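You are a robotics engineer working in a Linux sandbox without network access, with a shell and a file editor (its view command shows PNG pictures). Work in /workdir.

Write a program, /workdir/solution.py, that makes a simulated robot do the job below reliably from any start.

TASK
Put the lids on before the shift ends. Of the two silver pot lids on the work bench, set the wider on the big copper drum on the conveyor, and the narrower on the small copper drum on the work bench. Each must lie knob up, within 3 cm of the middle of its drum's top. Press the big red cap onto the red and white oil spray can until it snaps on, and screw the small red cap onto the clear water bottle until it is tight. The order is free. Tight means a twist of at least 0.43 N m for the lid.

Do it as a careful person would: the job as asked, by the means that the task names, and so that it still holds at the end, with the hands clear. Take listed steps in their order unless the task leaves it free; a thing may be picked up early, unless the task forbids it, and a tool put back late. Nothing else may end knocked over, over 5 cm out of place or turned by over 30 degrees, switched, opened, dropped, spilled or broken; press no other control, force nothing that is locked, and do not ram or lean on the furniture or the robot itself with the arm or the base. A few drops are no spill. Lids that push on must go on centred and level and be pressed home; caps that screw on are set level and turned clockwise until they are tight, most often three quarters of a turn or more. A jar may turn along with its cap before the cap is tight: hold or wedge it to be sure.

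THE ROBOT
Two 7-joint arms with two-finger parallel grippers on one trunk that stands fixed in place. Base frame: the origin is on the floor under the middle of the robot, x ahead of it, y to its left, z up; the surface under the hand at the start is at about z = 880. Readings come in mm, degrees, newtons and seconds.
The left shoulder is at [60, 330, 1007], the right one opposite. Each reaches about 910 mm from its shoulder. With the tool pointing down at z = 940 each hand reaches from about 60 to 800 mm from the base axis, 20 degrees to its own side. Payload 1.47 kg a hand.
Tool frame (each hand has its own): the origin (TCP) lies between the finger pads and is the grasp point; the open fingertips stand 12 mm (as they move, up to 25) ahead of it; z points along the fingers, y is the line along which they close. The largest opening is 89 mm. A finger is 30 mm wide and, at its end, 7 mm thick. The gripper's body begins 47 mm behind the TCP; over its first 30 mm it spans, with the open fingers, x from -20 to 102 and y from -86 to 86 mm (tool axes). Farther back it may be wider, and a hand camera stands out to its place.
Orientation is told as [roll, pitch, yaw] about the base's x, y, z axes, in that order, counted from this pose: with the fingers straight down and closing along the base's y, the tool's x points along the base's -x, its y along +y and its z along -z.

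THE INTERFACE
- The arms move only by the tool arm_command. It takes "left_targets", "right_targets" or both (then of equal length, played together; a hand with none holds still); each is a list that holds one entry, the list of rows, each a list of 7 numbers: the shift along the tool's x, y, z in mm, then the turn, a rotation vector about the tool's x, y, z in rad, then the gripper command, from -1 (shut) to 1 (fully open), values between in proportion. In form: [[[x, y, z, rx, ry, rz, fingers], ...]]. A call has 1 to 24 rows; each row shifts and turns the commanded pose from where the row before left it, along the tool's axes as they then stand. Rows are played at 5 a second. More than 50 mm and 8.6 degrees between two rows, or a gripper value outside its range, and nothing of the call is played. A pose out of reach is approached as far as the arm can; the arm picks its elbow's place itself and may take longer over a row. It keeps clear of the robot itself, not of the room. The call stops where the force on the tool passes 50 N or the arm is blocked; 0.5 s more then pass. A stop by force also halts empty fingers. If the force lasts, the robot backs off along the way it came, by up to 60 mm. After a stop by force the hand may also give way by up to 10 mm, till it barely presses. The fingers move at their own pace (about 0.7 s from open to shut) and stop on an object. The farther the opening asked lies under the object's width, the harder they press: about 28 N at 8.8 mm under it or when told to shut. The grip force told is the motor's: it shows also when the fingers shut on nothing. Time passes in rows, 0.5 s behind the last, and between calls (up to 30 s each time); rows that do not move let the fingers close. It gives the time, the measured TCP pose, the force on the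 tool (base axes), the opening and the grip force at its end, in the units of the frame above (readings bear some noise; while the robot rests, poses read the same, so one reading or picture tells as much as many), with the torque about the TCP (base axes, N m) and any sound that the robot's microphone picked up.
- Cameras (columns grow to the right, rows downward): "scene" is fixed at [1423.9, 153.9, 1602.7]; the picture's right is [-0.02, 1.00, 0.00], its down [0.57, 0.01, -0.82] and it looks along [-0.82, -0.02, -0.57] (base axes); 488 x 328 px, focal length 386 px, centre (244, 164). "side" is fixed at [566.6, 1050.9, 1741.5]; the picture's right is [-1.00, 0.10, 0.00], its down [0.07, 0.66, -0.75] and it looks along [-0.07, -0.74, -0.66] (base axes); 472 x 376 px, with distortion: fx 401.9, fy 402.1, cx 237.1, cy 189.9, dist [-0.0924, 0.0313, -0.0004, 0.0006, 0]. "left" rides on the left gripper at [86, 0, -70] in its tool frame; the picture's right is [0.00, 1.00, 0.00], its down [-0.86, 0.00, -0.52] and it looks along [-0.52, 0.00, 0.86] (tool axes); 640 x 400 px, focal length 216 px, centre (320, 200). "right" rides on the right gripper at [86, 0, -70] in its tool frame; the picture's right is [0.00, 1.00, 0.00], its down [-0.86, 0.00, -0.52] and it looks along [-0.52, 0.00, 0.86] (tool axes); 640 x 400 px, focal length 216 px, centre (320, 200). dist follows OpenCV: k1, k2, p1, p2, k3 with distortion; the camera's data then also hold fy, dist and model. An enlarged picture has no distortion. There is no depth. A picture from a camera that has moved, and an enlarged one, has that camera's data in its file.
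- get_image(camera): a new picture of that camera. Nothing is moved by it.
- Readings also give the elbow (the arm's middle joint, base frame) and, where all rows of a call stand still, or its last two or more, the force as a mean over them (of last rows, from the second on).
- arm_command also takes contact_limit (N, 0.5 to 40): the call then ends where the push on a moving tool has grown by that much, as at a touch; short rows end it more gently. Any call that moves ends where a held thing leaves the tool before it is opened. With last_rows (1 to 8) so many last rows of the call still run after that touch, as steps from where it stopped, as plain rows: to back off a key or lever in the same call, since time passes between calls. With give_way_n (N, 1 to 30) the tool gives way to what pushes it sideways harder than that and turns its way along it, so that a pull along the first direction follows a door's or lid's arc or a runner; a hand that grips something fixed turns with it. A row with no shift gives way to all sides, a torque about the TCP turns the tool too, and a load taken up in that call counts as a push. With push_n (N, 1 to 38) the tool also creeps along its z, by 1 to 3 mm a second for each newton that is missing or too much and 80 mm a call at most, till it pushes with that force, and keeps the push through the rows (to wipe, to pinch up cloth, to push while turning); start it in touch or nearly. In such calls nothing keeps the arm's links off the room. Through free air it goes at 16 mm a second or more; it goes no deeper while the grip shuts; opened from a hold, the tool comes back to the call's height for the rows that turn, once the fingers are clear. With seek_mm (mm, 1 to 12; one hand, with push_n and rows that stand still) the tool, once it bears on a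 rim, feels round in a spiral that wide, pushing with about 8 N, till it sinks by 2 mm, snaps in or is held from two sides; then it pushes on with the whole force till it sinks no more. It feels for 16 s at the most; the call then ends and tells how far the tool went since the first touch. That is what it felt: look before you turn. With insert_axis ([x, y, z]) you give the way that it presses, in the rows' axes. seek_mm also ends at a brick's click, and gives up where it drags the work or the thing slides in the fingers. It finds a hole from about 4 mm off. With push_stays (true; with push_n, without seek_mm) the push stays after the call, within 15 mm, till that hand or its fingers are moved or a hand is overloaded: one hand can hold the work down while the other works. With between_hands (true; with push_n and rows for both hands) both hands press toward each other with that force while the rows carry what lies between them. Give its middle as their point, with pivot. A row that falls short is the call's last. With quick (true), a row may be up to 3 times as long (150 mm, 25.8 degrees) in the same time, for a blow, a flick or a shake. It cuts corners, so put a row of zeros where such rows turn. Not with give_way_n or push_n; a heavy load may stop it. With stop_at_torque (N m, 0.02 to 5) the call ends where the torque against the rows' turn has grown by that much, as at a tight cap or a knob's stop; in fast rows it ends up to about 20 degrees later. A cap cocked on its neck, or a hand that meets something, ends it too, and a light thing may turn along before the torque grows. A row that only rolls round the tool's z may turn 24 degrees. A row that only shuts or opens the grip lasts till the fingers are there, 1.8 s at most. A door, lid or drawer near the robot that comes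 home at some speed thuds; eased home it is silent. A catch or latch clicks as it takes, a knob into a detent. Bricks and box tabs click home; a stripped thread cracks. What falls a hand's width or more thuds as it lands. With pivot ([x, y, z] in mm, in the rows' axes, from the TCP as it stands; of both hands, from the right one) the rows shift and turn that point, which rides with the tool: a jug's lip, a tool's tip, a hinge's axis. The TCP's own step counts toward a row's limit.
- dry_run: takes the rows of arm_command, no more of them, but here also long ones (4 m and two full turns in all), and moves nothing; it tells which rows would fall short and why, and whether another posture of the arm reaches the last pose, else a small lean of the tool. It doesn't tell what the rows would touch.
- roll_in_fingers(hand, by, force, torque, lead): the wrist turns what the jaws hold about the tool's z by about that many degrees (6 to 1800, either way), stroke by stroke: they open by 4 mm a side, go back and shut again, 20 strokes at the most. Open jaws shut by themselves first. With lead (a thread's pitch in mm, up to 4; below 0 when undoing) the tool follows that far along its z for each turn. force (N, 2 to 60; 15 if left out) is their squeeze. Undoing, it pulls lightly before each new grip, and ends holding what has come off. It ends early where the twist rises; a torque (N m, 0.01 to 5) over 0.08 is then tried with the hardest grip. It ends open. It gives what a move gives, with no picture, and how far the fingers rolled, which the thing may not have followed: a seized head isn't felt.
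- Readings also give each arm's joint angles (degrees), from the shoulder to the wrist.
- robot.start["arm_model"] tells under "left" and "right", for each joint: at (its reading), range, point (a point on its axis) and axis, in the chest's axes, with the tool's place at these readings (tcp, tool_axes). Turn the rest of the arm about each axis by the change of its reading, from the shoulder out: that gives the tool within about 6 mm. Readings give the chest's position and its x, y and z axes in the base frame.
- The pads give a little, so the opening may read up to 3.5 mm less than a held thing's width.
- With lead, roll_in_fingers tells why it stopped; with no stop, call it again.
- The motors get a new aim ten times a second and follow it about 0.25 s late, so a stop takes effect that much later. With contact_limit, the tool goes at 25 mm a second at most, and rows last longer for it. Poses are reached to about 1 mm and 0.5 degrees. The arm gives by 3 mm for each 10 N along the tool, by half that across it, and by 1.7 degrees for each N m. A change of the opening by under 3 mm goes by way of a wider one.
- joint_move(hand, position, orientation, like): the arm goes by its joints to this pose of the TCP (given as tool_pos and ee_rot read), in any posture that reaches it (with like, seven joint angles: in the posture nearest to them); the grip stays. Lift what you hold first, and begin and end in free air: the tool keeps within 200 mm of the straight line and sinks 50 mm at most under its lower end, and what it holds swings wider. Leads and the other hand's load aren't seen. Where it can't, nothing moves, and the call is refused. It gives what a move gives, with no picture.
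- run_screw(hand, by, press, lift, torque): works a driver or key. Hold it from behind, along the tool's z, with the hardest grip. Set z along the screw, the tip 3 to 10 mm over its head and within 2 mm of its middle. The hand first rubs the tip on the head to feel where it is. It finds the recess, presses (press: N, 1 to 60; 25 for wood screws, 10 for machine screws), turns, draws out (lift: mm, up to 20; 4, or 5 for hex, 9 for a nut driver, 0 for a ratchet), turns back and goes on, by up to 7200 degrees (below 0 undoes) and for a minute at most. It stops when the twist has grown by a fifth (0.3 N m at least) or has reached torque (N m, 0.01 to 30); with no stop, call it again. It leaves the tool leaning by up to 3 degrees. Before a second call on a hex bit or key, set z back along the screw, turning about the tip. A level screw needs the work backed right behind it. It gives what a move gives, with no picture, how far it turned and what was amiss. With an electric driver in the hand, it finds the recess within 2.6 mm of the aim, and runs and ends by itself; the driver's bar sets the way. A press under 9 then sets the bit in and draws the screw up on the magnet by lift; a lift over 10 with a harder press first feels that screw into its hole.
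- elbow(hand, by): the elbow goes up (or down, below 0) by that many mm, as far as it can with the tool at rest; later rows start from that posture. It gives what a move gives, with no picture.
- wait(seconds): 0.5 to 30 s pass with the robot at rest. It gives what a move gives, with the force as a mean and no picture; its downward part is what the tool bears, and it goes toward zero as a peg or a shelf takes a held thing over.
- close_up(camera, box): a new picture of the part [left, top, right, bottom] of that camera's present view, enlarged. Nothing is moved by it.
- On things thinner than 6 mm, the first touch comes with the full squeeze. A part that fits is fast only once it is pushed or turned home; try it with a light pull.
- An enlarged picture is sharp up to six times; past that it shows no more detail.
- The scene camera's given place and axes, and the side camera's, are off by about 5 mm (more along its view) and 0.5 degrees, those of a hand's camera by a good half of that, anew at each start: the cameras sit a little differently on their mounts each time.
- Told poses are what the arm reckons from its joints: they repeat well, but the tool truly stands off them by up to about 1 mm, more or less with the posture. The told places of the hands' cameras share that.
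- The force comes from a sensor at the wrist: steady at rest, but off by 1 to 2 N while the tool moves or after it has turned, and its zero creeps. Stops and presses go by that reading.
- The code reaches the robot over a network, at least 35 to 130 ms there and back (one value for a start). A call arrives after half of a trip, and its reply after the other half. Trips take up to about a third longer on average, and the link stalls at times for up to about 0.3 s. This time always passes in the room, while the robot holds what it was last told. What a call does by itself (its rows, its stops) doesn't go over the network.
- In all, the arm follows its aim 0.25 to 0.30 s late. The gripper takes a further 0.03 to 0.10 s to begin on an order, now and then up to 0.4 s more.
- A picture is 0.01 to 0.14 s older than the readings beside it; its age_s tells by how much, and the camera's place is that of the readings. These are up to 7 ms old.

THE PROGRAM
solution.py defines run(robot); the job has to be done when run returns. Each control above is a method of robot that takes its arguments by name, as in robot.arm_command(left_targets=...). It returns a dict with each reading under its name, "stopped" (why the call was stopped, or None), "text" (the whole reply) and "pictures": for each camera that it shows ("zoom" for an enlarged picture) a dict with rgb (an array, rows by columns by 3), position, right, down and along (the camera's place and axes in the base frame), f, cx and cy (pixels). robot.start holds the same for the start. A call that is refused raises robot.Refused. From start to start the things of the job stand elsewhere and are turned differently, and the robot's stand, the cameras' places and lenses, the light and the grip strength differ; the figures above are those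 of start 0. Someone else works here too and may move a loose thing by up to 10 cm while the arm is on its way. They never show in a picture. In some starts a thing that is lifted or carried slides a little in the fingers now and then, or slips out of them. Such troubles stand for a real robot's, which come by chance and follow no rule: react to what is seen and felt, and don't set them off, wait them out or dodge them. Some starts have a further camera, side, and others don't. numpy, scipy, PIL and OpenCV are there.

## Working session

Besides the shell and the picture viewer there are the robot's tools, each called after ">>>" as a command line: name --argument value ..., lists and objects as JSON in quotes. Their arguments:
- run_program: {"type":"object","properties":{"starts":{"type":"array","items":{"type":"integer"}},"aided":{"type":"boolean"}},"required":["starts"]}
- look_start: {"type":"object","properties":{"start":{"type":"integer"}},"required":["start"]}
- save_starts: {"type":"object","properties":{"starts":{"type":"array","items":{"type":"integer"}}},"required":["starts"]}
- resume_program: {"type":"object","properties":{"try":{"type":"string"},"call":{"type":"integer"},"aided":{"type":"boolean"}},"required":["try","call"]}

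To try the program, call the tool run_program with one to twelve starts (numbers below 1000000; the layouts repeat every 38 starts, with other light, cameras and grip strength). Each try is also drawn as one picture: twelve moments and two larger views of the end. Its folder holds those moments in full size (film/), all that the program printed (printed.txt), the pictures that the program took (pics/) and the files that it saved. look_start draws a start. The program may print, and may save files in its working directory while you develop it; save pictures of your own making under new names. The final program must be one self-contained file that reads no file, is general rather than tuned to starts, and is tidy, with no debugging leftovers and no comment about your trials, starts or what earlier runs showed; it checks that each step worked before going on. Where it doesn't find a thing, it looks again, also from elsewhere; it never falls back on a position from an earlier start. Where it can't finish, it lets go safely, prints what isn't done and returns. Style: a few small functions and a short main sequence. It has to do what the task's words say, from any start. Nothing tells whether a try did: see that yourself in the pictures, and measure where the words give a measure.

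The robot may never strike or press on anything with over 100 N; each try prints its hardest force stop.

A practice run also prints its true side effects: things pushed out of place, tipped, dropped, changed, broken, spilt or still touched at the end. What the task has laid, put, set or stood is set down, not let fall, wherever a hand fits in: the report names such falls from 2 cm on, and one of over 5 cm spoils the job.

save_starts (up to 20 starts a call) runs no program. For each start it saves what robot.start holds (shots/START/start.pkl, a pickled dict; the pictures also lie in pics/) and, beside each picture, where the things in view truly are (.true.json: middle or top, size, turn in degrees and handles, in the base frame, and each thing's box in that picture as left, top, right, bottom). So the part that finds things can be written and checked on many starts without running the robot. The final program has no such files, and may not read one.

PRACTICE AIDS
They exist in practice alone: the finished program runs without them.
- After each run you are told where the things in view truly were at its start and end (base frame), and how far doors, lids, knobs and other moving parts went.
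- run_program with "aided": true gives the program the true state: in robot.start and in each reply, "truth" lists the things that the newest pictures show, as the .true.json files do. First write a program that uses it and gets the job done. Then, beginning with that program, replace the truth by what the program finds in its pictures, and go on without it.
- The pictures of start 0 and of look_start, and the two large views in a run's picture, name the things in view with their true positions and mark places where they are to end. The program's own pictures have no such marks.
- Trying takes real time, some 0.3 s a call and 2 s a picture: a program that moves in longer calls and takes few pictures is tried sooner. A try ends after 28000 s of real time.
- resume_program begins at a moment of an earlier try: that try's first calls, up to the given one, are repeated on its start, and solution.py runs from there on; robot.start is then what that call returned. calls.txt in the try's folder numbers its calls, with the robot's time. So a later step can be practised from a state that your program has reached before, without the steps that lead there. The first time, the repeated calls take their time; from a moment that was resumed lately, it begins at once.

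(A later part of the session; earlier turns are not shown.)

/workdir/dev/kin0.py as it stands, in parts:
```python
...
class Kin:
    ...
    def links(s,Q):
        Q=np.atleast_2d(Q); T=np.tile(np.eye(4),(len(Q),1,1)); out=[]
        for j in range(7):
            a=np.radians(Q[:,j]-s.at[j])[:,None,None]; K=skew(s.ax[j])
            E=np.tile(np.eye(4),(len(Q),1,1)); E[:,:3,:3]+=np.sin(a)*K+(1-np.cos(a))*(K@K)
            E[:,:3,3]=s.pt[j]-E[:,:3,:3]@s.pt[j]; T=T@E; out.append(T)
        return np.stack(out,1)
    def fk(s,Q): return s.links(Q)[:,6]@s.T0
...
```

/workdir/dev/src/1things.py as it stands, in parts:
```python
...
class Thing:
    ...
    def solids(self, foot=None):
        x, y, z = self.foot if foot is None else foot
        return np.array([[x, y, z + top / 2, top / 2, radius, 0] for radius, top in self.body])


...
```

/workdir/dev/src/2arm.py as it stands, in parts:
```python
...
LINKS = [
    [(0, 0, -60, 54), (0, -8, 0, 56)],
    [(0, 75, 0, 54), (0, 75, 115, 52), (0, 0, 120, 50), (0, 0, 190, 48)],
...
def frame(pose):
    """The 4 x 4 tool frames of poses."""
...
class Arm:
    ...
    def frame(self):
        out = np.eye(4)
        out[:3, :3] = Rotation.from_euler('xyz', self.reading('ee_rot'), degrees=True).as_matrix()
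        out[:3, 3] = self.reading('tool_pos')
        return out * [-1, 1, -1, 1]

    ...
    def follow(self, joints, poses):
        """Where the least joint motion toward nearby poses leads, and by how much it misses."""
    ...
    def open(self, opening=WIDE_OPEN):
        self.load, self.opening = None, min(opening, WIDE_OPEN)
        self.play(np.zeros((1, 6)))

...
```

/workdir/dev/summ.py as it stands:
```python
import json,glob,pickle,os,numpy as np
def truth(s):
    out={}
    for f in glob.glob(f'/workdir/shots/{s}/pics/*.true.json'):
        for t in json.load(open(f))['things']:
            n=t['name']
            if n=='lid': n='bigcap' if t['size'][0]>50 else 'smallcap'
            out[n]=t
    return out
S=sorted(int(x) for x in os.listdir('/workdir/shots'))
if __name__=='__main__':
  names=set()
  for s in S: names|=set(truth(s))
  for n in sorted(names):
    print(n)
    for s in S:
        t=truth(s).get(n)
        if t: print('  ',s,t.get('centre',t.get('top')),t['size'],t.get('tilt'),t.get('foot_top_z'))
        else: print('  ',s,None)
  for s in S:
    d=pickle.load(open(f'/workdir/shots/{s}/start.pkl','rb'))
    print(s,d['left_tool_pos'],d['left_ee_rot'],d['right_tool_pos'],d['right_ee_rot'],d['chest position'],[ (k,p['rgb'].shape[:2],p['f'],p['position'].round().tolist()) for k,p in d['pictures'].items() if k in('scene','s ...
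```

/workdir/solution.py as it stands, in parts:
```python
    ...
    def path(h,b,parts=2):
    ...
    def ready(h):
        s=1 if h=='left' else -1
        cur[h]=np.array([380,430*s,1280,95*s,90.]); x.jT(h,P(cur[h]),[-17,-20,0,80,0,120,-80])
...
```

View /workdir/dev/v.jpg

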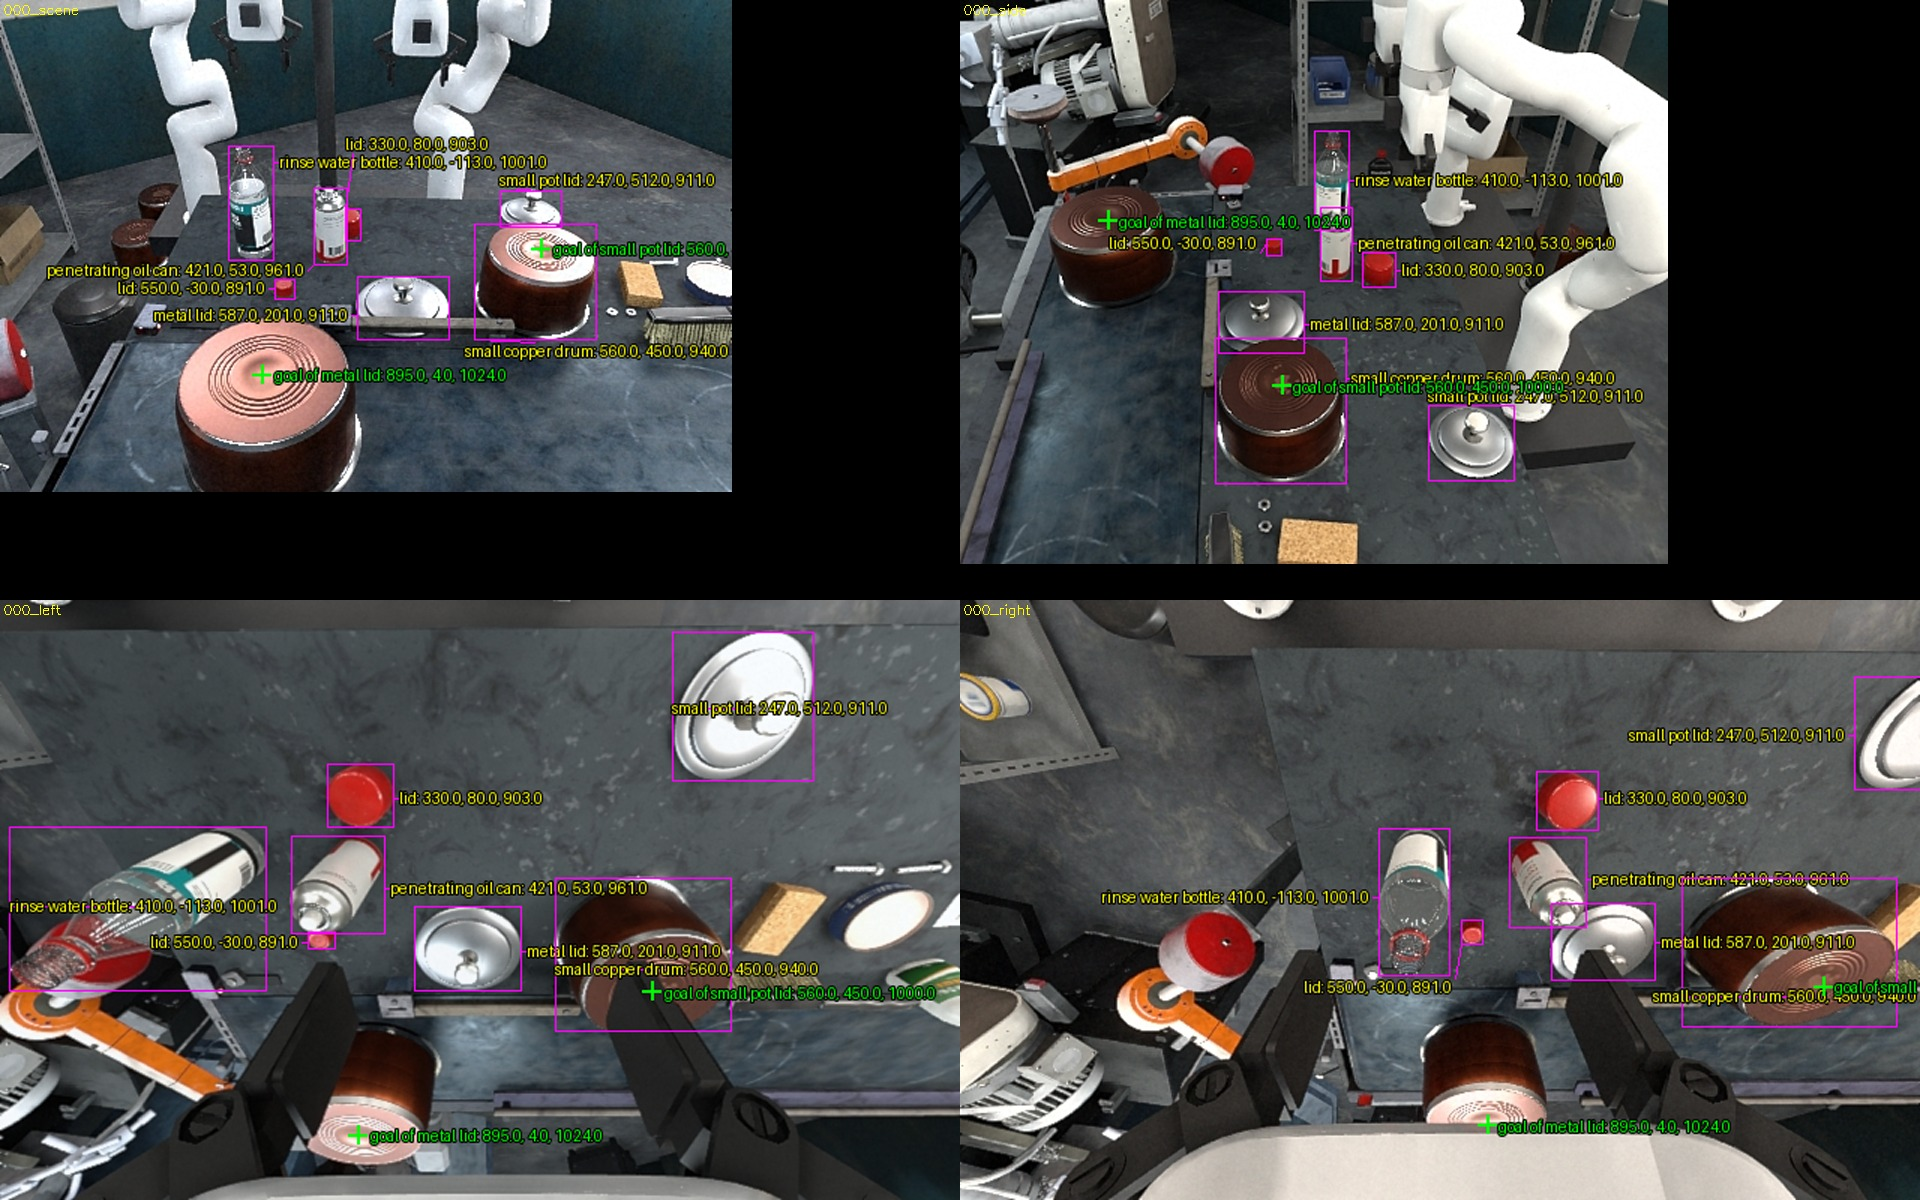

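```bash
cd /workdir; cat > dev/t6.py <<'E'
import sys,time; sys.path.insert(0,'/workdir/dev')
from summ import *
exec(''.join(open(f'/workdir/dev/src/{n}.py').read() for n in('0head','1things','2arm','3plan')))
np.set_printoptions(precision=2,suppress=True,linewidth=200)
class C: pass
c=C(); c.now=d=pickle.load(open(f'/workdir/shots/0/start.pkl','rb'))
import kin0
for side in('left','right'):
    a=Arm(c,side); k=kin0.Kin(d,side)
    q=np.array([[-20,-13,0,76,0,117,75.]])
    print(a.links(q)[0,6]@a.tool,k.fk(q)[0],frame(a.ready),sep='\n')
    for i in range(5): q,m=a.follow(q,a.ready[None]); print(q,m)
    b=a.solids(q)[0]; print(b.shape,(b[:,2]-b[:,5])[:5])
E
python3 dev/t6.py; cat runs/011_start2/printed.txt | cut -c1-230
```

```text
[[  -0.09    1.      0.    371.12]
 [   1.      0.09    0.    443.22]
 [   0.      0.     -1.   1282.25]
 [   0.      0.      0.      1.  ]]
[[  -0.09    1.      0.    371.11]
 [   1.      0.09    0.    443.21]
 [   0.      0.     -1.   1282.25]
 [   0.      0.      0.      1.  ]]
[[  -0.09    1.     -0.    380.  ]
 [   1.      0.09    0.    430.  ]
 [   0.      0.     -1.   1280.  ]
 [   0.      0.      0.      1.  ]]
[[-19.31 -12.56   1.45  76.05   0.36 116.52  77.27]] [0.]
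[[-19.31 -12.56   1.45  76.05   0.36 116.52  77.27]] [0.]
[[-19.31 -12.56   1.45  76.05   0.36 116.52  77.27]] [0.]
[[-19.31 -12.56   1.45  76.05   0.36 116.52  77.27]] [0.]
[[-19.31 -12.56   1.45  76.05   0.36 116.52  77.27]] [0.]
(48, 6) [893.1  922.1  951.1  953.1  991.18]
[[  -0.09   -1.     -0.    371.18]
 [  -1.      0.09   -0.   -443.4 ]
 [   0.      0.     -1.   1282.13]
 [   0.      0.      0.      1.  ]]
[[  -0.09   -1.     -0.    371.18]
 [  -1.      0.09   -0.   -443.4 ]
 [   0.      0.     -1.   1282.13]
 [   0.      0.      0.      1.  ]]
[[  -0.09   -1.     -0.    380.  ]
 [  -1.      0.09   -0.   -430.  ]
 [   0.      0.     -1.   1280.  ]
 [   0.      0.      0.      1.  ]]
[[-19.3  -12.58   1.47  76.04   0.36 116.53  77.29]] [0.]
[[-19.3  -12.58   1.47  76.04   0.36 116.53  77.29]] [0.]
[[-19.3  -12.58   1.47  76.04   0.36 116.53  77.29]] [0.]
[[-19.3  -12.58   1.47  76.04   0.36 116.53  77.29]] [0.]
[[-19.3  -12.58   1.47  76.04   0.36 116.53  77.29]] [0.]
(48, 6) [893.1  922.1  951.1  953.1  991.18]
[4.9] jT l pos[379.7, 430.2, 1280.0] rot[0.2, -0.1, -85.1] F[-0.9, 2.5, 1.5] M[-0.3, -0.09, -0.04] gap 88.8 gf 0.1 q[-39, -13, 16, 76, 4, 117, 73]  
[9.4] jT r pos[380.7, -430.2, 1279.5] rot[0.0, 0.0, 84.9] F[-0.3, 0.0, 0.6] M[0.01, -0.05, 0.02] gap 88.8 gf 0.0 q[-41, -13, 18, 76, 4, 117, 73]  
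[11.8] rows l pos[390.2, 239.9, 1264.6] rot[-0.1, 14.7, -142.7] F[-1.0, 4.6, 1.3] M[-0.59, -0.04, -0.22] gap 88.8 gf 0.1 q[-23, -27, 29, 91, 3, 102, 43]  
[14.2] rows l pos[400.1, 50.0, 1249.9] rot[0.0, 29.8, 160.1] F[-1.4, 4.7, 1.4] M[-0.47, -0.03, -0.39] gap 88.8 gf 0.0 q[-3, -30, 32, 103, 11, 72, 9]  
[15.2] elbow l pos[400.1, 50.1, 1249.8] rot[0.2, 29.9, 160.1] F[-1.2, 4.9, 1.1] M[-0.5, -0.01, -0.39] gap 88.8 gf 0.1 q[6, -27, 26, 104, 6, 71, 13]  ['left hand out of reach, approached as far as the arm can: row 1']
[17.0] rows l pos[374.7, -119.7, 1225.2] rot[0.0, 56.9, 155.0] F[-1.1, 4.9, 0.9] M[-0.24, 0.05, -0.59] gap 88.8 gf 0.1 q[-3, -30, 53, 116, -6, 32, 36]  
[20.1] rows l pos[351.4, -289.3, 1200.9] rot[1.5, 83.9, 151.7] F[-1.0, 5.4, 0.2] M[0.05, 0.05, -0.73] gap 88.8 gf 0.0 q[36, 13, 44, 99, -106, 53, 108]  
[21.0] elbow l pos[351.1, -289.4, 1201.0] rot[1.5, 83.9, 151.7] F[-1.0, 5.6, 0.2] M[0.05, 0.05, -0.76] gap 88.8 gf 0.0 q[36, 13, 44, 99, -106, 53, 108]  ['left hand out of reach, approached as far as the arm can: row 1']
[23.4] rows l pos[375.3, -120.8, 1225.1] rot[-0.1, 57.3, 154.9] F[-1.0, 5.2, 1.1] M[-0.24, 0.09, -0.64] gap 88.8 gf 0.0 q[32, -18, 27, 114, -38, 38, 58]  
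[25.2] rows l pos[399.6, 49.4, 1250.1] rot[0.2, 30.0, 160.0] F[-1.5, 4.7, 1.4] M[-0.46, -0.05, -0.37] gap 88.8 gf 0.0 q[39, -23, 5, 104, -10, 72, 24]  
[27.6] jT l pos[379.9, 429.7, 1280.1] rot[0.1, -0.1, -85.2] F[-1.1, 2.5, 1.4] M[-0.29, -0.11, -0.04] gap 88.8 gf 0.0 q[-42, -14, 18, 76, 5, 117, 73]  
[30.6] rows l pos[390.2, 239.9, 1264.7] rot[-0.3, 15.1, -167.5] F[-0.6, 4.8, 1.0] M[-0.59, -0.01, -0.26] gap 88.8 gf 0.0 q[-18, -30, 23, 95, 7, 98, 17]  
[34.4] rows l pos[400.0, 50.8, 1250.4] rot[0.0, 30.2, 110.1] F[-1.3, 3.9, 1.2] M[-0.32, -0.09, -0.08] gap 88.8 gf 0.0 q[10, -22, 14, 100, 27, 80, -46]  
[35.9] rows l pos[409.7, -99.7, 1225.0] rot[-0.2, 57.0, 95.0] F[-2.1, 4.0, 0.9] M[-0.13, -0.08, 0.12] gap 88.8 gf 0.1 q[22, -13, 15, 110, 56, 52, -71]  
[37.5] rows l pos[419.7, -249.1, 1201.2] rot[-1.0, 84.3, 79.2] F[-2.1, 3.2, 1.0] M[0.17, 0.03, 0.29] gap 88.8 gf 0.1 q[28, 13, 19, 95, 92, 52, -108]  
[38.4] elbow l pos[419.6, -249.2, 1200.0] rot[-0.2, 84.1, 80.0] F[-2.1, 3.4, 0.9] M[0.17, 0.03, 0.3] gap 88.8 gf 0.0 q[28, 13, 19, 96, 92, 52, -108]  ['left hand out of reach, approached as far as the arm can: row 1']
[40.8] rows l pos[410.5, -100.0, 1224.9] rot[0.1, 56.7, 95.0] F[-1.7, 3.8, 1.0] M[-0.09, -0.05, 0.08] gap 88.8 gf 0.0 q[22, -13, 15, 109, 56, 52, -71]  
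[42.4] rows l pos[400.5, 50.0, 1250.0] rot[-0.2, 29.9, 109.9] F[-1.1, 3.6, 1.2] M[-0.28, -0.05, -0.07] gap 88.8 gf 0.0 q[10, -21, 14, 100, 26, 79, -46]  
[45.5] jT l pos[380.5, 430.1, 1280.7] rot[0.3, -0.1, -84.8] F[-0.9, 2.8, 1.5] M[-0.34, -0.08, -0.04] gap 88.8 gf 0.1 q[-39, -13, 16, 76, 4, 116, 74]  
[47.3] rows l pos[415.7, 364.4, 1265.7] rot[-0.2, 15.1, -122.5] F[-0.7, 3.9, 1.3] M[-0.52, -0.03, -0.17] gap 88.8 gf 0.0 q[-32, -22, 24, 89, -3, 101, 48]  
[49.1] rows l pos[450.5, 300.1, 1250.6] rot[-0.1, 30.1, -160.0] F[-0.6, 4.8, 1.2] M[-0.52, 0.03, -0.42] gap 88.8 gf 0.0 q[-18, -34, 19, 109, 0, 75, 20]  
[50.3] rows l pos[505.4, 249.8, 1200.5] rot[0.0, 47.1, -159.9] F[-0.5, 5.6, 1.0] M[-0.48, 0.1, -0.68] gap 88.8 gf 0.1 q[-22, -38, 31, 127, -5, 45, 33]  
[51.5] rows l pos[559.6, 199.8, 1150.2] rot[0.4, 64.9, -159.7] F[-0.3, 6.0, 0.2] M[-0.27, 0.04, -0.86] gap 88.8 gf 0.1 q[-43, -42, 55, 136, -15, 16, 54]  
[53.3] elbow l pos[560.7, 200.4, 1150.7] rot[0.6, 65.0, -159.6] F[-0.2, 5.9, 0.8] M[-0.28, 0.09, -0.86] gap 88.8 gf 0.1 q[8, -21, 15, 130, -69, 37, 90]  ['left hand out of reach, approached as far as the arm can: row 1']
[55.3] rows l pos[604.8, 150.8, 1175.0] rot[-0.5, 64.8, 179.0] F[-0.3, 5.6, 0.5] M[-0.23, 0.08, -0.86] gap 88.8 gf 0.1 q[10, -14, 7, 124, -66, 16, 73]  
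[56.5] rows l pos[648.9, 100.1, 1199.6] rot[-0.2, 65.0, 159.0] F[-1.1, 5.6, 0.5] M[-0.21, 0.03, -0.76] gap 88.8 gf 0.1 q[34, -4, -14, 118, -9, 1, 8]  
[57.9] rows l pos[765.5, 58.3, 1165.1] rot[0.0, 64.9, 159.1] F[-1.0, 5.4, 0.8] M[-0.2, 0.05, -0.74] gap 88.8 gf 0.1 q[31, 22, -10, 91, 17, 3, -14]  
[59.3] rows l pos[879.2, 15.7, 1133.0] rot[0.0, 65.1, 159.0] F[-0.8, 5.3, 1.8] M[-0.13, 0.17, -0.74] gap 88.8 gf 0.2 q[25, 57, -11, 39, 15, 20, -7]  
[60.3] rows l pos[883.0, 14.8, 1089.5] rot[0.0, 65.1, 159.1] F[-1.0, 5.3, 0.6] M[-0.18, 0.06, -0.73] gap 88.8 gf 0.1 q[26, 57, -9, 45, 16, 13, -9]  
[61.2] elbow l pos[883.1, 14.9, 1089.4] rot[-0.1, 65.0, 159.0] F[-1.3, 5.4, 0.4] M[-0.2, 0.0, -0.72] gap 88.8 gf 0.0 q[26, 57, -9, 45, 16, 13, -9]  ['left hand out of reach, approached as far as the arm can: row 1']
[62.5] rows l pos[859.9, 20.8, 1159.2] rot[-0.1, 65.0, 159.0] F[-1.4, 5.5, 0.5] M[-0.21, 0.01, -0.74] gap 88.8 gf 0.0 q[27, 48, -11, 50, 15, 18, -8]  
[64.7] rows l pos[755.4, 59.7, 1203.9] rot[-0.1, 57.4, 158.9] F[-1.0, 5.1, 0.7] M[-0.25, 0.04, -0.65] gap 88.8 gf 0.0 q[33, 20, -15, 82, 10, 21, -6]  
[66.3] rows l pos[650.0, 100.0, 1249.2] rot[-0.2, 50.2, 158.9] F[-1.3, 5.4, 1.0] M[-0.36, 0.02, -0.62] gap 88.8 gf 0.1 q[38, -1, -16, 96, -1, 35, 1]  
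[68.8] jT l pos[380.2, 429.5, 1280.4] rot[0.1, 0.1, -85.0] F[-1.2, 2.5, 1.1] M[-0.31, -0.1, -0.05] gap 88.8 gf 0.1 q[-42, -14, 18, 76, 5, 117, 73]  
```

```bash
cd /workdir; sed -i 's/\[(0, 0, -60, 54), (0, -8, 0, 56)\],/[(0, 0, -45, 54), (0, -8, 0, 56)],/' dev/src/2arm.py; (python3 dev/t5.py 0 > dev/o0.txt 2>&1 & python3 dev/t5.py 1 > dev/o1.txt 2>&1; wait); sort -n dev/o0.txt dev/o1.txt
```

```text
0 (-143.3, -136.2) hold (72, 40, []) 0.5 | lid left 896 (64, 15, 26, []) 0.6 | lid right 899 (-39, 60, 32, ['bottle']) 0.8 
1 (-137.8, -146.9) hold (72, 30, []) 0.5 | lid left 877 (56, 60, 22, []) 0.6 
2 (-135.9, -118.0) hold (56, 20, []) 0.5 | lid right 886 (38, 15, 22, []) 0.7 
3 (-133.1, -137.2) hold (69, 20, []) 0.5 | lid right 895 (59, 30, 26, []) 0.7 
4 (-140.2, -141.4) hold (50, 30, []) 0.6 | lid right 897 (-34, -45, 22, ['can']) 0.7 
6 (-144.2, -138.7) hold (67, -50, []) 0.5 | lid right 881 (64, -60, 26, []) 0.8 
7 (-133.9, -141.7) hold (-41, -60, ['can']) 0.6 | lid right 881 (-38, 0, 22, ['bottle']) 0.7 
8 (-136.7, 170.4) hold None 0.5 | lid right 838 (-30, -60, 38, ['bottle']) 0.6 
9 (-143.6, -137.7) hold (69, -60, []) 0.5 | lid left 869 (70, 45, 32, []) 0.7 
10 (-137.4, -134.3) hold (59, -70, []) 0.4 | lid left 894 (11, 0, 26, []) 0.6 | lid right 871 (54, -15, 32, []) 0.7 
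11 (-137.0, -157.7) hold (48, -10, []) 0.6 | lid right 895 (-46, 60, 26, ['bottle']) 0.6 
12 (-138.8, -137.7) hold (-26, 30, ['can']) 0.5 | lid right 875 (-32, -45, 32, ['bottle']) 0.7 
13 (-135.1, -140.3) hold (69, -20, []) 0.4 | lid right 867 (64, 45, 32, []) 0.7 
14 (-144.0, -137.7) hold (-29, -60, ['can']) 0.5 | lid right 879 (65, 15, 22, []) 0.6 
15 (-143.7, -137.6) hold (48, 0, []) 0.6 | lid right 852 (-43, 0, 38, ['bottle']) 0.8 
16 (-144.7, -136.5) hold (66, -70, []) 0.5 | lid left 847 (71, 60, 38, []) 0.6 
17 (149.9, -155.3) hold (-37, -30, ['can']) 0.6 | lid right 876 (-32, -45, 32, ['bottle']) 0.7 
18 (-144.1, -145.9) hold (44, -30, []) 0.5 | lid right 872 (-31, -45, 26, ['bottle']) 0.8 
19 (-144.3, -137.7) hold (71, -70, []) 0.5 | lid left 897 (-31, 45, 26, ['can']) 0.7 
20 (-146.6, -139.9) hold (72, 20, []) 0.5 | lid right 846 (64, 45, 38, []) 0.7 
21 (-143.0, -135.3) hold (67, -60, []) 0.5 | lid right 834 (54, 0, 38, []) 0.7 
22 (-145.8, -139.5) hold (64, -70, []) 0.5 | lid left 892 (-33, 30, 26, ['can']) 0.7 
23 (-127.6, -138.2) hold None 0.5 | lid right 853 (61, 60, 38, []) 0.7 
24 (-142.0, -136.7) hold (52, -60, []) 0.5 | lid right 893 (-41, -45, 22, ['bottle']) 0.7 
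25 (-137.8, -142.7) hold (58, 30, []) 0.5 | lid left 855 (69, 30, 32, []) 0.7 
26 (-138.2, -142.5) hold (68, -30, []) 0.5 | lid left 862 (-42, 60, 38, ['can']) 0.6 
28 (-140.3, -138.0) hold (-29, -50, ['can']) 0.6 | lid right 880 (64, -15, 26, []) 0.8 
29 (-143.8, -138.9) hold (-28, 0, ['can']) 0.5 | lid left 887 (66, 15, 22, []) 0.7 
30 (-137.9, -135.0) hold (67, 10, []) 0.4 | lid right 855 (50, 60, 38, []) 0.5 
31 (-134.9, -137.3) hold (60, -50, []) 0.5 | lid right 877 (63, 0, 32, []) 0.7 
32 (-138.6, -136.7) hold (73, 20, []) 0.4 | lid right 885 (-62, 60, 22, ['bottle']) 0.5 
33 (-145.6, -145.1) hold (70, -50, []) 0.5 | lid left 889 (70, 45, 26, []) 0.6 
34 (-130.6, -127.8) hold (64, -40, []) 0.3 | lid left 898 (-30, 60, 26, ['can']) 0.5 
35 (-136.6, -138.7) hold (73, 20, []) 0.5 | lid right 889 (44, 60, 26, []) 0.7 
36 (-146.8, -144.6) hold (5, 30, []) 0.3 | lid left 883 (-30, 60, 26, ['bottle']) 0.5 
37 (-140.3, -130.9) hold (65, -70, []) 0.4 | lid left 870 (51, 15, 32, []) 0.5 
```

```bash
cd /workdir; cat runs/010_start2/solution.py | head -60; cut -c1-250 runs/010_start2/printed.txt | head -70; ls runs/010_start2/pics runs/009_start2/pics runs/006_start0/pics | head -120 | tr '\n' ' '
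```

```text
import sys; sys.path.insert(0,'/workdir/dev')
from xl import *
def run(robot):
    x=X(robot); h='right'; k=x.k['left']; rng=np.random.default_rng(0)
    b=np.array([413,-323,1001.]); obs=[[339,-17,33,1056],[568,248,108,1000],[330,288,20,942],[604,-40,20,942]]
    g=np.array([b[0],b[1],1010]); home=np.array([0,-30,0,90,0,120,0.])
    res=[]
    for hd in (-100,-70,-30):
        R=aim(hd,6); G=pose(g-4*R[:,2],R)
        Q,e=k.ik(G,rng.uniform([0,-60,-60,40,-120,-80,-120],[100,60,60,140,120,80,120],(100,7)))
        Q=Q[(e<0.5)&(np.minimum(Q-k.lim[:,0],k.lim[:,1]-Q).min(1)>15)]
        c=clear(k,Q,obs); q=Q[np.argmax(np.minimum(c,35)-0.1*np.abs(Q-home).sum(1))]
        P,e=trace(k,q[None],pose(g-70*R[:,2],R)[None]); P2,e=trace(k,P[-1],pose(g-70*R[:,2]+[0,0,150],R)[None])
        print(hd,q.round(),clear(k,q,obs),P2[-1].round())
        up=P2[-1,0]
        for t in (0.5,1) if hd!=-70 else (1,):
            w=home+(up-home)*t; print('want',w.round(),clear(k,np.linspace(x.q('left'),w,20),obs).min().round()); x.jq('left',w)
        if hd!=-30: x.jq('left',home)
    x.go('left',pose(g-70*R[:,2],R))
    x.truth(robot.get_image(camera='left'),['bottle'])
    x.line('left',G,contact_limit=5)
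    x.truth(robot.get_image(camera='left'),['bottle'])
    x.grip('left',-1)
    t=x.truth(robot.get_image(camera='left'),['bottle'])
    b=np.array(t['rinse water bottle']['centre'])
    x.go(h,pose([b[0],b[1],1160],aim(0)))
    robot.get_image(camera=h); x.truth(robot.get_image(camera='left'),['smallcap','bottle'])
    x.shift(h,[0,0,-35],contact_limit=3)
    x.truth(x.zoom('left',b+[0,0,120],40),['smallcap','bottle'])
    x.rows(h,[[0,0,0,0,0,0,-1]]*2,push_n=8,seek_mm=5)
    x.truth(x.zoom('left',b+[0,0,120],40),['smallcap','bottle'])
    x.rows(h,[[0,0,0,0,0,0.35,-1]]*3,push_n=6,stop_at_torque=0.6)
    x.truth(x.zoom('left',b+[0,0,120],40),['smallcap','bottle'])
    x.rows(h,[[0,0,0,0,0,0.35,-1]]*3,push_n=6,stop_at_torque=0.6)
    x.truth(x.zoom('left',b+[0,0,120],40),['smallcap','bottle'])
    x.log('roll',h,robot.roll_in_fingers(hand=h,by=1200,lead=3,torque=0.55))
    x.truth(robot.get_image(camera='left'),['smallcap','bottle'])
    x.grip(h,-1)
    for i in range(3):
        x.rows(h,[[0,0,0,0,0,0.02,-1]]*2+[[0,0,0,0,0,0,-1]]*2); print(x.r['left_ft_torque'])
    x.truth(robot.get_image(camera='left'),['smallcap','bottle'])
-100 [  27.   66.   32.   57. -105.  -46.   60.] [37.9] [[  23.   48.   28.   55. -111.  -53.   83.]]
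want [ 12.   9.  14.  72. -56.  33.  42.] 73.0
REFUSED left [ 11.7   9.2  13.9  72.4 -55.7  33.3  41.6] it found no way there; nothing moved
want [  23.   48.   28.   55. -111.  -53.   83.] 73.0
[28.4] jq l pos[424.4, -254.8, 1167.2] rot[0.0, 83.9, 80.2] F[-2.4, 3.4, 0.1] M[0.05, 0.04, 0.35] gap 88.8 gf 0.1 q[23, 48, 28, 56, -111, -53, 83]  
[32.6] jq l pos[292.9, 329.9, 1278.8] rot[0.1, 0.1, -179.9] F[-1.1, 3.9, 2.1] M[-0.46, -0.1, -0.07] gap 88.8 gf 0.1 q[0, -30, 0, 90, 0, 120, 0]  
-70 [  70.   27.  -12.  100.  160.   33. -158.] [-12.2] [[  71.    6.  -10.  103.  144.   16. -145.]]
want [  71.    6.  -10.  103.  144.   16. -145.] 73.0
[36.3] jq l pos[389.7, -257.5, 1166.7] rot[1.1, 84.3, 110.8] F[-1.9, 4.5, 0.2] M[0.07, 0.05, -0.06] gap 88.8 gf 0.1 q[69, 6, -8, 104, 144, 17, -145]  
[39.9] jq l pos[292.7, 330.5, 1278.9] rot[0.1, 0.1, -179.6] F[-0.9, 3.7, 1.9] M[-0.44, -0.08, -0.07] gap 88.8 gf 0.0 q[-1, -30, 0, 90, 0, 120, 0]  
-30 [-56. -80.  98. 103.  15.  -9.  65.] [60.] [[-41. -62.  86. 109.   8.  -0.  54.]]
want [-21. -46.  43. 100.   4.  60.  27.] 73.0
[42.5] jq l pos[387.6, 33.0, 1368.7] rot[-5.7, 60.0, 175.1] F[-0.8, 5.3, 0.5] M[-0.27, 0.04, -0.78] gap 88.8 gf 0.0 q[89, -22, -14, 95, -63, 87, 66]  
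want [-41. -62.  86. 109.   8.  -0.  54.] 73.0
REFUSED left [-41.4 -61.7  86.5 109.3   8.4  -0.1  53.8] it found no way there; nothing moved
[46.0] line l pos[350.8, -289.0, 1017.6] rot[2.7, 84.0, 152.5] F[-0.3, 5.8, 0.3] M[0.06, 0.05, -0.84] gap 88.8 gf 0.1 q[89, 22, -15, 108, -114, 50, 139]  
   T rinse water bottle {'centre': [413.0, -323.0, 1001.0], 'yaw': -127.0, 'tilt': 0, 'foot_top_z': [880.0, 1123.0]}
[49.3] line l pos[409.2, -320.7, 1010.5] rot[-2.6, 84.1, 147.2] F[-0.2, -0.5, 0.3] M[0.04, 0.05, 0.09] gap 88.8 gf 0.1 q[83, 31, -16, 96, -116, 43, 138]  
   T rinse water bottle {'centre': [413.0, -323.0, 1001.0], 'yaw': -127.0, 'tilt': 0, 'foot_top_z': [880.0, 1123.0]}
[51.3] grip l pos[408.7, -320.7, 1010.7] rot[-1.2, 84.2, 148.5] F[-0.97, -0.67, 0.28] M[-0.07, 0.03, 0.02] gap 71.0 gf 28.0 q[83, 31, -16, 96, -116, 43, 139]  
   T rinse water bottle {'centre': [413.0, -323.0, 1002.0], 'yaw': -127.0, 'tilt': 0, 'foot_top_z': [880.0, 1123.0]}
[52.1] line r pos[413.3, -322.6, 1160.1] rot[0.0, -0.1, -180.0] F[-0.1, -0.2, -0.6] M[0.03, -0.02, 0.0] gap 34.3 gf 27.8 q[-1, -21, 2, 106, 1, 95, 0]  
   T rinse water bottle {'centre': [414.0, -323.0, 1002.0], 'yaw': -127.0, 'tilt': 0, 'foot_top_z': [880.0, 1123.0]}
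   T smallcap {'centre': [414.0, -323.0, 1145.0], 'yaw': -90.0, 'tilt': 0, 'foot_top_z': [1134.0, 1156.0]}
[54.3] line r pos[413.0, -323.1, 1133.5] rot[-0.1, 0.0, -180.0] F[0.2, 0.0, 0.4] M[-0.02, 0.04, 0.0] gap 34.3 gf 28.3 q[-1, -23, 2, 112, 1, 91, 0] stopped in row 2 (right hand): the force on the tool changed by as much as  
   T rinse water bottle {'centre': [414.0, -323.0, 1002.0], 'yaw': -127.0, 'tilt': 0, 'foot_top_z': [880.0, 1123.0]}
   T smallcap {'centre': [414.0, -323.0, 1119.0], 'yaw': -90.0, 'tilt': 0, 'foot_top_z': [1108.0, 1130.0]}
[71.6] rows r pos[412.3, -326.2, 1133.8] rot[-0.9, 1.0, -179.7] F[-0.9, 0.84, 7.87] M[0.47, -0.14, 0.03] gap 34.3 gf 28.4 q[-1, -24, 1, 113, 1, 90, -1]  ['the right tool went since the first touch: [-0.6, -3.1, 0.3]']
   T rinse water bottle {'centre': [414.0, -325.0, 1002.0], 'yaw': -127.0, 'tilt': 1, 'foot_top_z': [880.0, 1124.0]}
   T smallcap {'centre': [413.0, -326.0, 1119.0], 'yaw': -90.0, 'tilt': 1, 'foot_top_z': [1108.0, 1130.0]}
[73.0] rows r pos[411.8, -326.1, 1133.3] rot[-1.1, 0.3, 120.0] F[3.2, 5.5, 0.7] M[0.17, -0.13, 0.02] gap 34.3 gf 27.6 q[-12, -24, 9, 113, 4, 90, 56]  
   T rinse water bottle {'centre': [413.0, -325.0, 1002.0], 'yaw': -127.0, 'tilt': 1, 'foot_top_z': [880.0, 1124.0]}
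   T smallcap {'centre': [412.0, -327.0, 1118.0], 'yaw': -150.0, 'tilt': 1, 'foot_top_z': [1107.0, 1129.0]}
[74.3] rows r pos[412.0, -326.3, 1132.6] rot[-0.3, -0.2, 60.0] F[1.2, 5.8, 5.2] M[0.0, 0.26, 0.01] gap 34.3 gf 27.3 q[-23, -25, 17, 112, 7, 91, 113]  
   T rinse water bottle {'centre': [413.0, -325.0, 1002.0], 'yaw': -127.0, 'tilt': 1, 'foot_top_z': [880.0, 1124.0]}
   T smallcap {'centre': [412.0, -327.0, 1118.0], 'yaw': 150.0, 'tilt': 1, 'foot_top_z': [1106.0, 1129.0]}
[98.9] roll r pos[414.1, -324.1, 1132.5] rot[0.4, 0.2, 149.1] F[0.15, 0.24, 0.03] M[0.01, 0.02, -0.01] gap 51.5 gf 0.1 q[-6, -22, 5, 112, 2, 91, 30] the twist at the wrist rose to the torque asked for ['fingers rolled: 137.0', 'strokes: 3', 'stopped:
   T rinse water bottle {'centre': [414.0, -323.0, 1002.0], 'yaw': -128.0, 'tilt': 0, 'foot_top_z': [880.0, 1123.0]}
   T smallcap {'centre': [414.0, -323.0, 1116.0], 'yaw': 8.0, 'tilt': 0, 'foot_top_z': [1105.0, 1127.0]}
[100.2] grip r pos[414.4, -323.6, 1132.7] rot[0.3, 0.2, 149.2] F[0.49, 0.41, 0.22] M[-0.01, 0.02, 0.01] gap 34.3 gf 27.7 q[-6, -22, 5, 112, 2, 91, 30]  
[101.6] rows r pos[413.9, -324.0, 1132.7] rot[0.4, 0.3, 147.9] F[1.12, -0.1, 0.17] M[-0.06, 0.07, 0.55] gap 34.3 gf 28.2 q[-6, -23, 6, 112, 2, 91, 31]  
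[-0.05, -0.08, -0.49]
[103.0] rows r pos[414.1, -323.7, 1132.7] rot[0.6, 0.2, 146.0] F[0.86, -0.14, -0.02] M[-0.08, 0.12, 0.67] gap 34.3 gf 28.2 q[-6, -22, 6, 112, 2, 91, 33]  
[-0.09, -0.06, -0.59]
[104.3] rows r pos[413.6, -323.9, 1132.7] rot[0.5, 0.2, 143.6] F[0.58, -0.38, 0.34] M[-0.07, 0.13, 0.74] gap 34.3 gf 27.9 q[-7, -23, 6, 112, 2, 91, 35]  
[-0.03, -0.08, -0.7]
   T rinse water bottle {'centre': [414.0, -323.0, 1002.0], 'yaw': -129.0, 'tilt': 0, 'foot_top_z': [880.0, 1123.0]}
   T smallcap {'centre': [413.0, -324.0, 1116.0], 'yaw': 3.0, 'tilt': 0, 'foot_top_z': [1105.0, 1127.0]}
runs/006_start0/pics: 000_left.json 000_left.png 000_right.json 000_right.png 000_scene.json 000_scene.png 000_side.json 000_side.png 005_left.json 005_left.png 007_left.json 007_left.png 017_left.json 017_left.png 019_zoom.json 019_zoom.png 024_left.json 024_left.png 028_left.json 028_left.png 031_left.json 031_left.png 036_left.json 036_left.png 039_left.json 039_left.png 040_zoom.json 040_zoom.png 042_zoom.json 042_zoom.png 045_zoom.json 045_zoom.png 047_zoom.json 047_zoom.png 051_zoom.json 051_zoom.png  runs/009_start2/pics: 000_left.json 000_left.png 000_right.json 000_right.png 000_scene.json 000_scene.png 000_side.json 000_side.png 007_right.json 007_right.png 010_right.json 010_right.png 015_right.json 015_right.png 018_right.json 018_right.png 022_left.json 022_left.png 024_left.json 024_left.png 026_left.json 026_left.png 028_right.json 028_right.png 029_left.json 029_left.png 030_zoom.json 030_zoom.png 033_zoom.json 033_zoom.png 034_left.json 034_left.png 037_left.json 037_left.png 038_right.json 038_right.png 045_left.json 045_left.png  runs/010_start2/pics: 019_right.json 019_right.png 031_left.json 031_left.png 033_left.json 033_left.png 036_left.json 036_left.png 038_right.json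 038_right.png 039_left.json 039_left.png 041_left.json 041_left.png 042_zoom.json 042_zoom.png 045_left.json 045_left.png 046_zoom.json 046_zoom.png 048_left.json 048_left.png 049_zoom.json 049_zoom.png 051_left.json 051_left.png 052_zoom.json 052_zoom.png 055_left.json 055_left.png 061_left.json 061_left.png 
```

```bash
cd /workdir; python3 - <<'E'
import sys; sys.path.insert(0,'dev')
from summ import *
for s in S:
    d=pickle.load(open(f'shots/{s}/start.pkl','rb'))
    print(s,[(k[:2],p['rgb'].shape[1],p['f'],p.get('model','')[:3],float(p['dist'][0]) if 'dist' in p else '',p['position'].round().astype(int).tolist() if k[0]=='s' else '') for k,p in d['pictures'].items()])
E
```

```text
0 [('sc', 488, 385.9, '', '', [1424, 154, 1603]), ('ri', 640, 216.1, '', '', ''), ('le', 640, 216.1, '', '', ''), ('si', 472, 401.9, 'rad', -0.0924, [567, 1051, 1742])]
1 [('sc', 488, 433.5, '', '', [442, -583, 1877]), ('ri', 640, 216.1, '', '', ''), ('le', 640, 216.1, '', '', ''), ('si', 472, 328.2, 'rad', -0.0924, [1069, -294, 1877])]
2 [('sc', 488, 400.2, '', '', [1081, 300, 1923]), ('ri', 640, 216.1, '', '', ''), ('le', 640, 216.1, '', '', ''), ('si', 472, 392.5, 'rad', -0.0924, [449, 852, 1658])]
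3 [('sc', 488, 389.2, '', '', [691, -803, 1756]), ('ri', 640, 216.1, '', '', ''), ('le', 640, 216.1, '', '', ''), ('si', 472, 322.8, 'rad', -0.0924, [649, 567, 1945])]
4 [('sc', 488, 396.4, '', '', [725, -784, 1794]), ('ri', 640, 216.1, '', '', ''), ('le', 640, 216.1, '', '', ''), ('si', 472, 423.3, 'rad', -0.0924, [1142, 828, 2028])]
6 [('sc', 488, 431.0, '', '', [1118, 387, 1890]), ('ri', 640, 216.1, '', '', ''), ('le', 640, 216.1, '', '', ''), ('si', 472, 339.6, 'rad', -0.0924, [854, -493, 1889])]
7 [('sc', 488, 297.5, '', '', [1227, -464, 1678]), ('ri', 640, 216.1, '', '', ''), ('le', 640, 216.1, '', '', ''), ('si', 472, 370.6, 'rad', -0.0924, [1247, 524, 1678])]
8 [('sc', 488, 450.6, '', '', [916, -1064, 1765]), ('ri', 640, 216.1, '', '', ''), ('le', 640, 216.1, '', '', ''), ('si', 472, 366.6, 'rad', -0.0924, [1235, 330, 1585])]
9 [('sc', 488, 422.4, '', '', [1055, -457, 1844]), ('ri', 640, 216.1, '', '', ''), ('le', 640, 216.1, '', '', ''), ('si', 472, 337.7, 'rad', -0.0924, [835, 690, 1895])]
10 [('sc', 488, 303.8, '', '', [713, -420, 1930]), ('ri', 640, 216.1, '', '', ''), ('le', 640, 216.1, '', '', ''), ('si', 472, 362.8, 'rad', -0.0924, [509, 1017, 1745])]
11 [('sc', 488, 283.8, '', '', [1252, -228, 1776]), ('ri', 640, 216.1, '', '', ''), ('le', 640, 216.1, '', '', ''), ('si', 472, 316.9, 'rad', -0.0924, [1031, 599, 1776])]
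12 [('sc', 488, 450.6, '', '', [883, 918, 2130]), ('ri', 640, 216.1, '', '', ''), ('le', 640, 216.1, '', '', ''), ('si', 472, 324.0, 'rad', -0.0924, [600, -565, 1865])]
13 [('sc', 488, 387.0, '', '', [1074, 383, 1797]), ('ri', 640, 216.1, '', '', ''), ('le', 640, 216.1, '', '', ''), ('si', 472, 457.3, 'rad', -0.0924, [1132, 1042, 2314])]
14 [('sc', 488, 322.1, '', '', [1215, 170, 1824]), ('ri', 640, 216.1, '', '', ''), ('le', 640, 216.1, '', '', ''), ('si', 472, 341.4, 'rad', -0.0924, [587, -596, 1824])]
15 [('sc', 488, 275.0, '', '', [1104, -234, 1829]), ('ri', 640, 216.1, '', '', ''), ('le', 640, 216.1, '', '', ''), ('si', 472, 333.3, 'rad', -0.0924, [1079, 603, 1681])]
16 [('sc', 488, 377.1, '', '', [702, -611, 1671]), ('ri', 640, 216.1, '', '', ''), ('le', 640, 216.1, '', '', ''), ('si', 472, 380.5, 'rad', -0.0924, [962, 516, 1820])]
17 [('sc', 488, 442.3, '', '', [1318, 282, 1666]), ('ri', 640, 216.1, '', '', ''), ('le', 640, 216.1, '', '', ''), ('si', 472, 312.7, 'rad', -0.0924, [831, 640, 1822])]
18 [('sc', 488, 303.6, '', '', [1128, -33, 1947]), ('ri', 640, 216.1, '', '', ''), ('le', 640, 216.1, '', '', ''), ('si', 472, 362.4, 'rad', -0.0924, [813, 593, 1947])]
19 [('sc', 488, 418.8, '', '', [1184, 745, 1632]), ('ri', 640, 216.1, '', '', ''), ('le', 640, 216.1, '', '', ''), ('si', 472, 328.8, 'rad', -0.0924, [1368, 109, 1632])]
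20 [('sc', 488, 403.9, '', '', [1034, 297, 1878]), ('ri', 640, 216.1, '', '', ''), ('le', 640, 216.1, '', '', ''), ('si', 472, 315.6, 'rad', -0.0924, [743, 804, 1612])]
21 [('sc', 488, 364.1, '', '', [1249, -374, 2165]), ('ri', 640, 216.1, '', '', ''), ('le', 640, 216.1, '', '', ''), ('si', 472, 457.3, 'rad', -0.0924, [818, -804, 2166])]
22 [('sc', 488, 422.4, '', '', [853, 1036, 1644]), ('ri', 640, 216.1, '', '', ''), ('le', 640, 216.1, '', '', ''), ('si', 472, 336.4, 'rad', -0.0924, [1388, 261, 1644])]
23 [('sc', 488, 387.0, '', '', [1327, 143, 1818]), ('ri', 640, 216.1, '', '', ''), ('le', 640, 216.1, '', '', ''), ('si', 472, 457.3, 'rad', -0.0924, [949, -1166, 2044])]
24 [('sc', 488, 407.7, '', '', [1079, 605, 1711]), ('ri', 640, 216.1, '', '', ''), ('le', 640, 216.1, '', '', ''), ('si', 472, 457.3, 'rad', -0.0924, [1676, 80, 1917])]
25 [('sc', 488, 315.5, '', '', [996, -250, 1823]), ('ri', 640, 216.1, '', '', ''), ('le', 640, 216.1, '', '', ''), ('si', 472, 454.6, 'rad', -0.0924, [727, -1029, 1708])]
26 [('sc', 488, 393.8, '', '', [773, 995, 1802]), ('ri', 640, 216.1, '', '', ''), ('le', 640, 216.1, '', '', ''), ('si', 472, 457.3, 'rad', -0.0924, [1109, -597, 2038])]
28 [('sc', 488, 388.7, '', '', [708, -710, 1759]), ('ri', 640, 216.1, '', '', ''), ('le', 640, 216.1, '', '', ''), ('si', 472, 367.5, 'rad', -0.0924, [691, 894, 1759])]
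29 [('sc', 488, 440.6, '', '', [912, -477, 1842]), ('ri', 640, 216.1, '', '', ''), ('le', 640, 216.1, '', '', ''), ('si', 472, 371.4, 'rad', -0.0924, [901, 586, 1842])]
30 [('sc', 488, 395.7, '', '', [651, -658, 1813]), ('ri', 640, 216.1, '', '', ''), ('le', 640, 216.1, '', '', ''), ('si', 472, 330.0, 'rad', -0.0924, [1138, 60, 1813])]
31 [('sc', 488, 364.0, '', '', [670, -670, 1859]), ('ri', 640, 216.1, '', '', ''), ('le', 640, 216.1, '', '', ''), ('si', 472, 354.9, 'rad', -0.0924, [1238, -484, 1618])]
32 [('sc', 488, 372.7, '', '', [513, 707, 1783]), ('ri', 640, 216.1, '', '', ''), ('le', 640, 216.1, '', '', ''), ('si', 472, 419.3, 'rad', -0.0924, [839, -688, 1783])]
33 [('sc', 488, 398.5, '', '', [687, -641, 1859]), ('ri', 640, 216.1, '', '', ''), ('le', 640, 216.1, '', '', ''), ('si', 472, 312.7, 'rad', -0.0924, [696, 795, 1681])]
34 [('sc', 488, 282.6, '', '', [1102, -295, 1732]), ('ri', 640, 216.1, '', '', ''), ('le', 640, 216.1, '', '', ''), ('si', 472, 348.2, 'rad', -0.0924, [889, 980, 1962])]
35 [('sc', 488, 381.5, '', '', [1030, 538, 1759]), ('ri', 640, 216.1, '', '', ''), ('le', 640, 216.1, '', '', ''), ('si', 472, 457.3, 'rad', -0.0924, [479, 966, 1994])]
36 [('sc', 488, 404.6, '', '', [1275, 418, 1668]), ('ri', 640, 216.1, '', '', ''), ('le', 640, 216.1, '', '', ''), ('si', 472, 457.3, 'rad', -0.0924, [1840, 612, 2122])]
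37 [('sc', 488, 268.8, '', '', [1142, 75, 1862]), ('ri', 640, 216.1, '', '', ''), ('le', 640, 216.1, '', '', ''), ('si', 472, 443.4, 'rad', -0.0924, [681, 1155, 2045])]
38 [('sc', 488, 417.6, '', '', [735, 924, 1852]), ('ri', 640, 216.1, '', '', ''), ('le', 640, 216.1, '', '', ''), ('si', 472, 362.1, 'rad', -0.0924, [1241, 278, 1852])]
```

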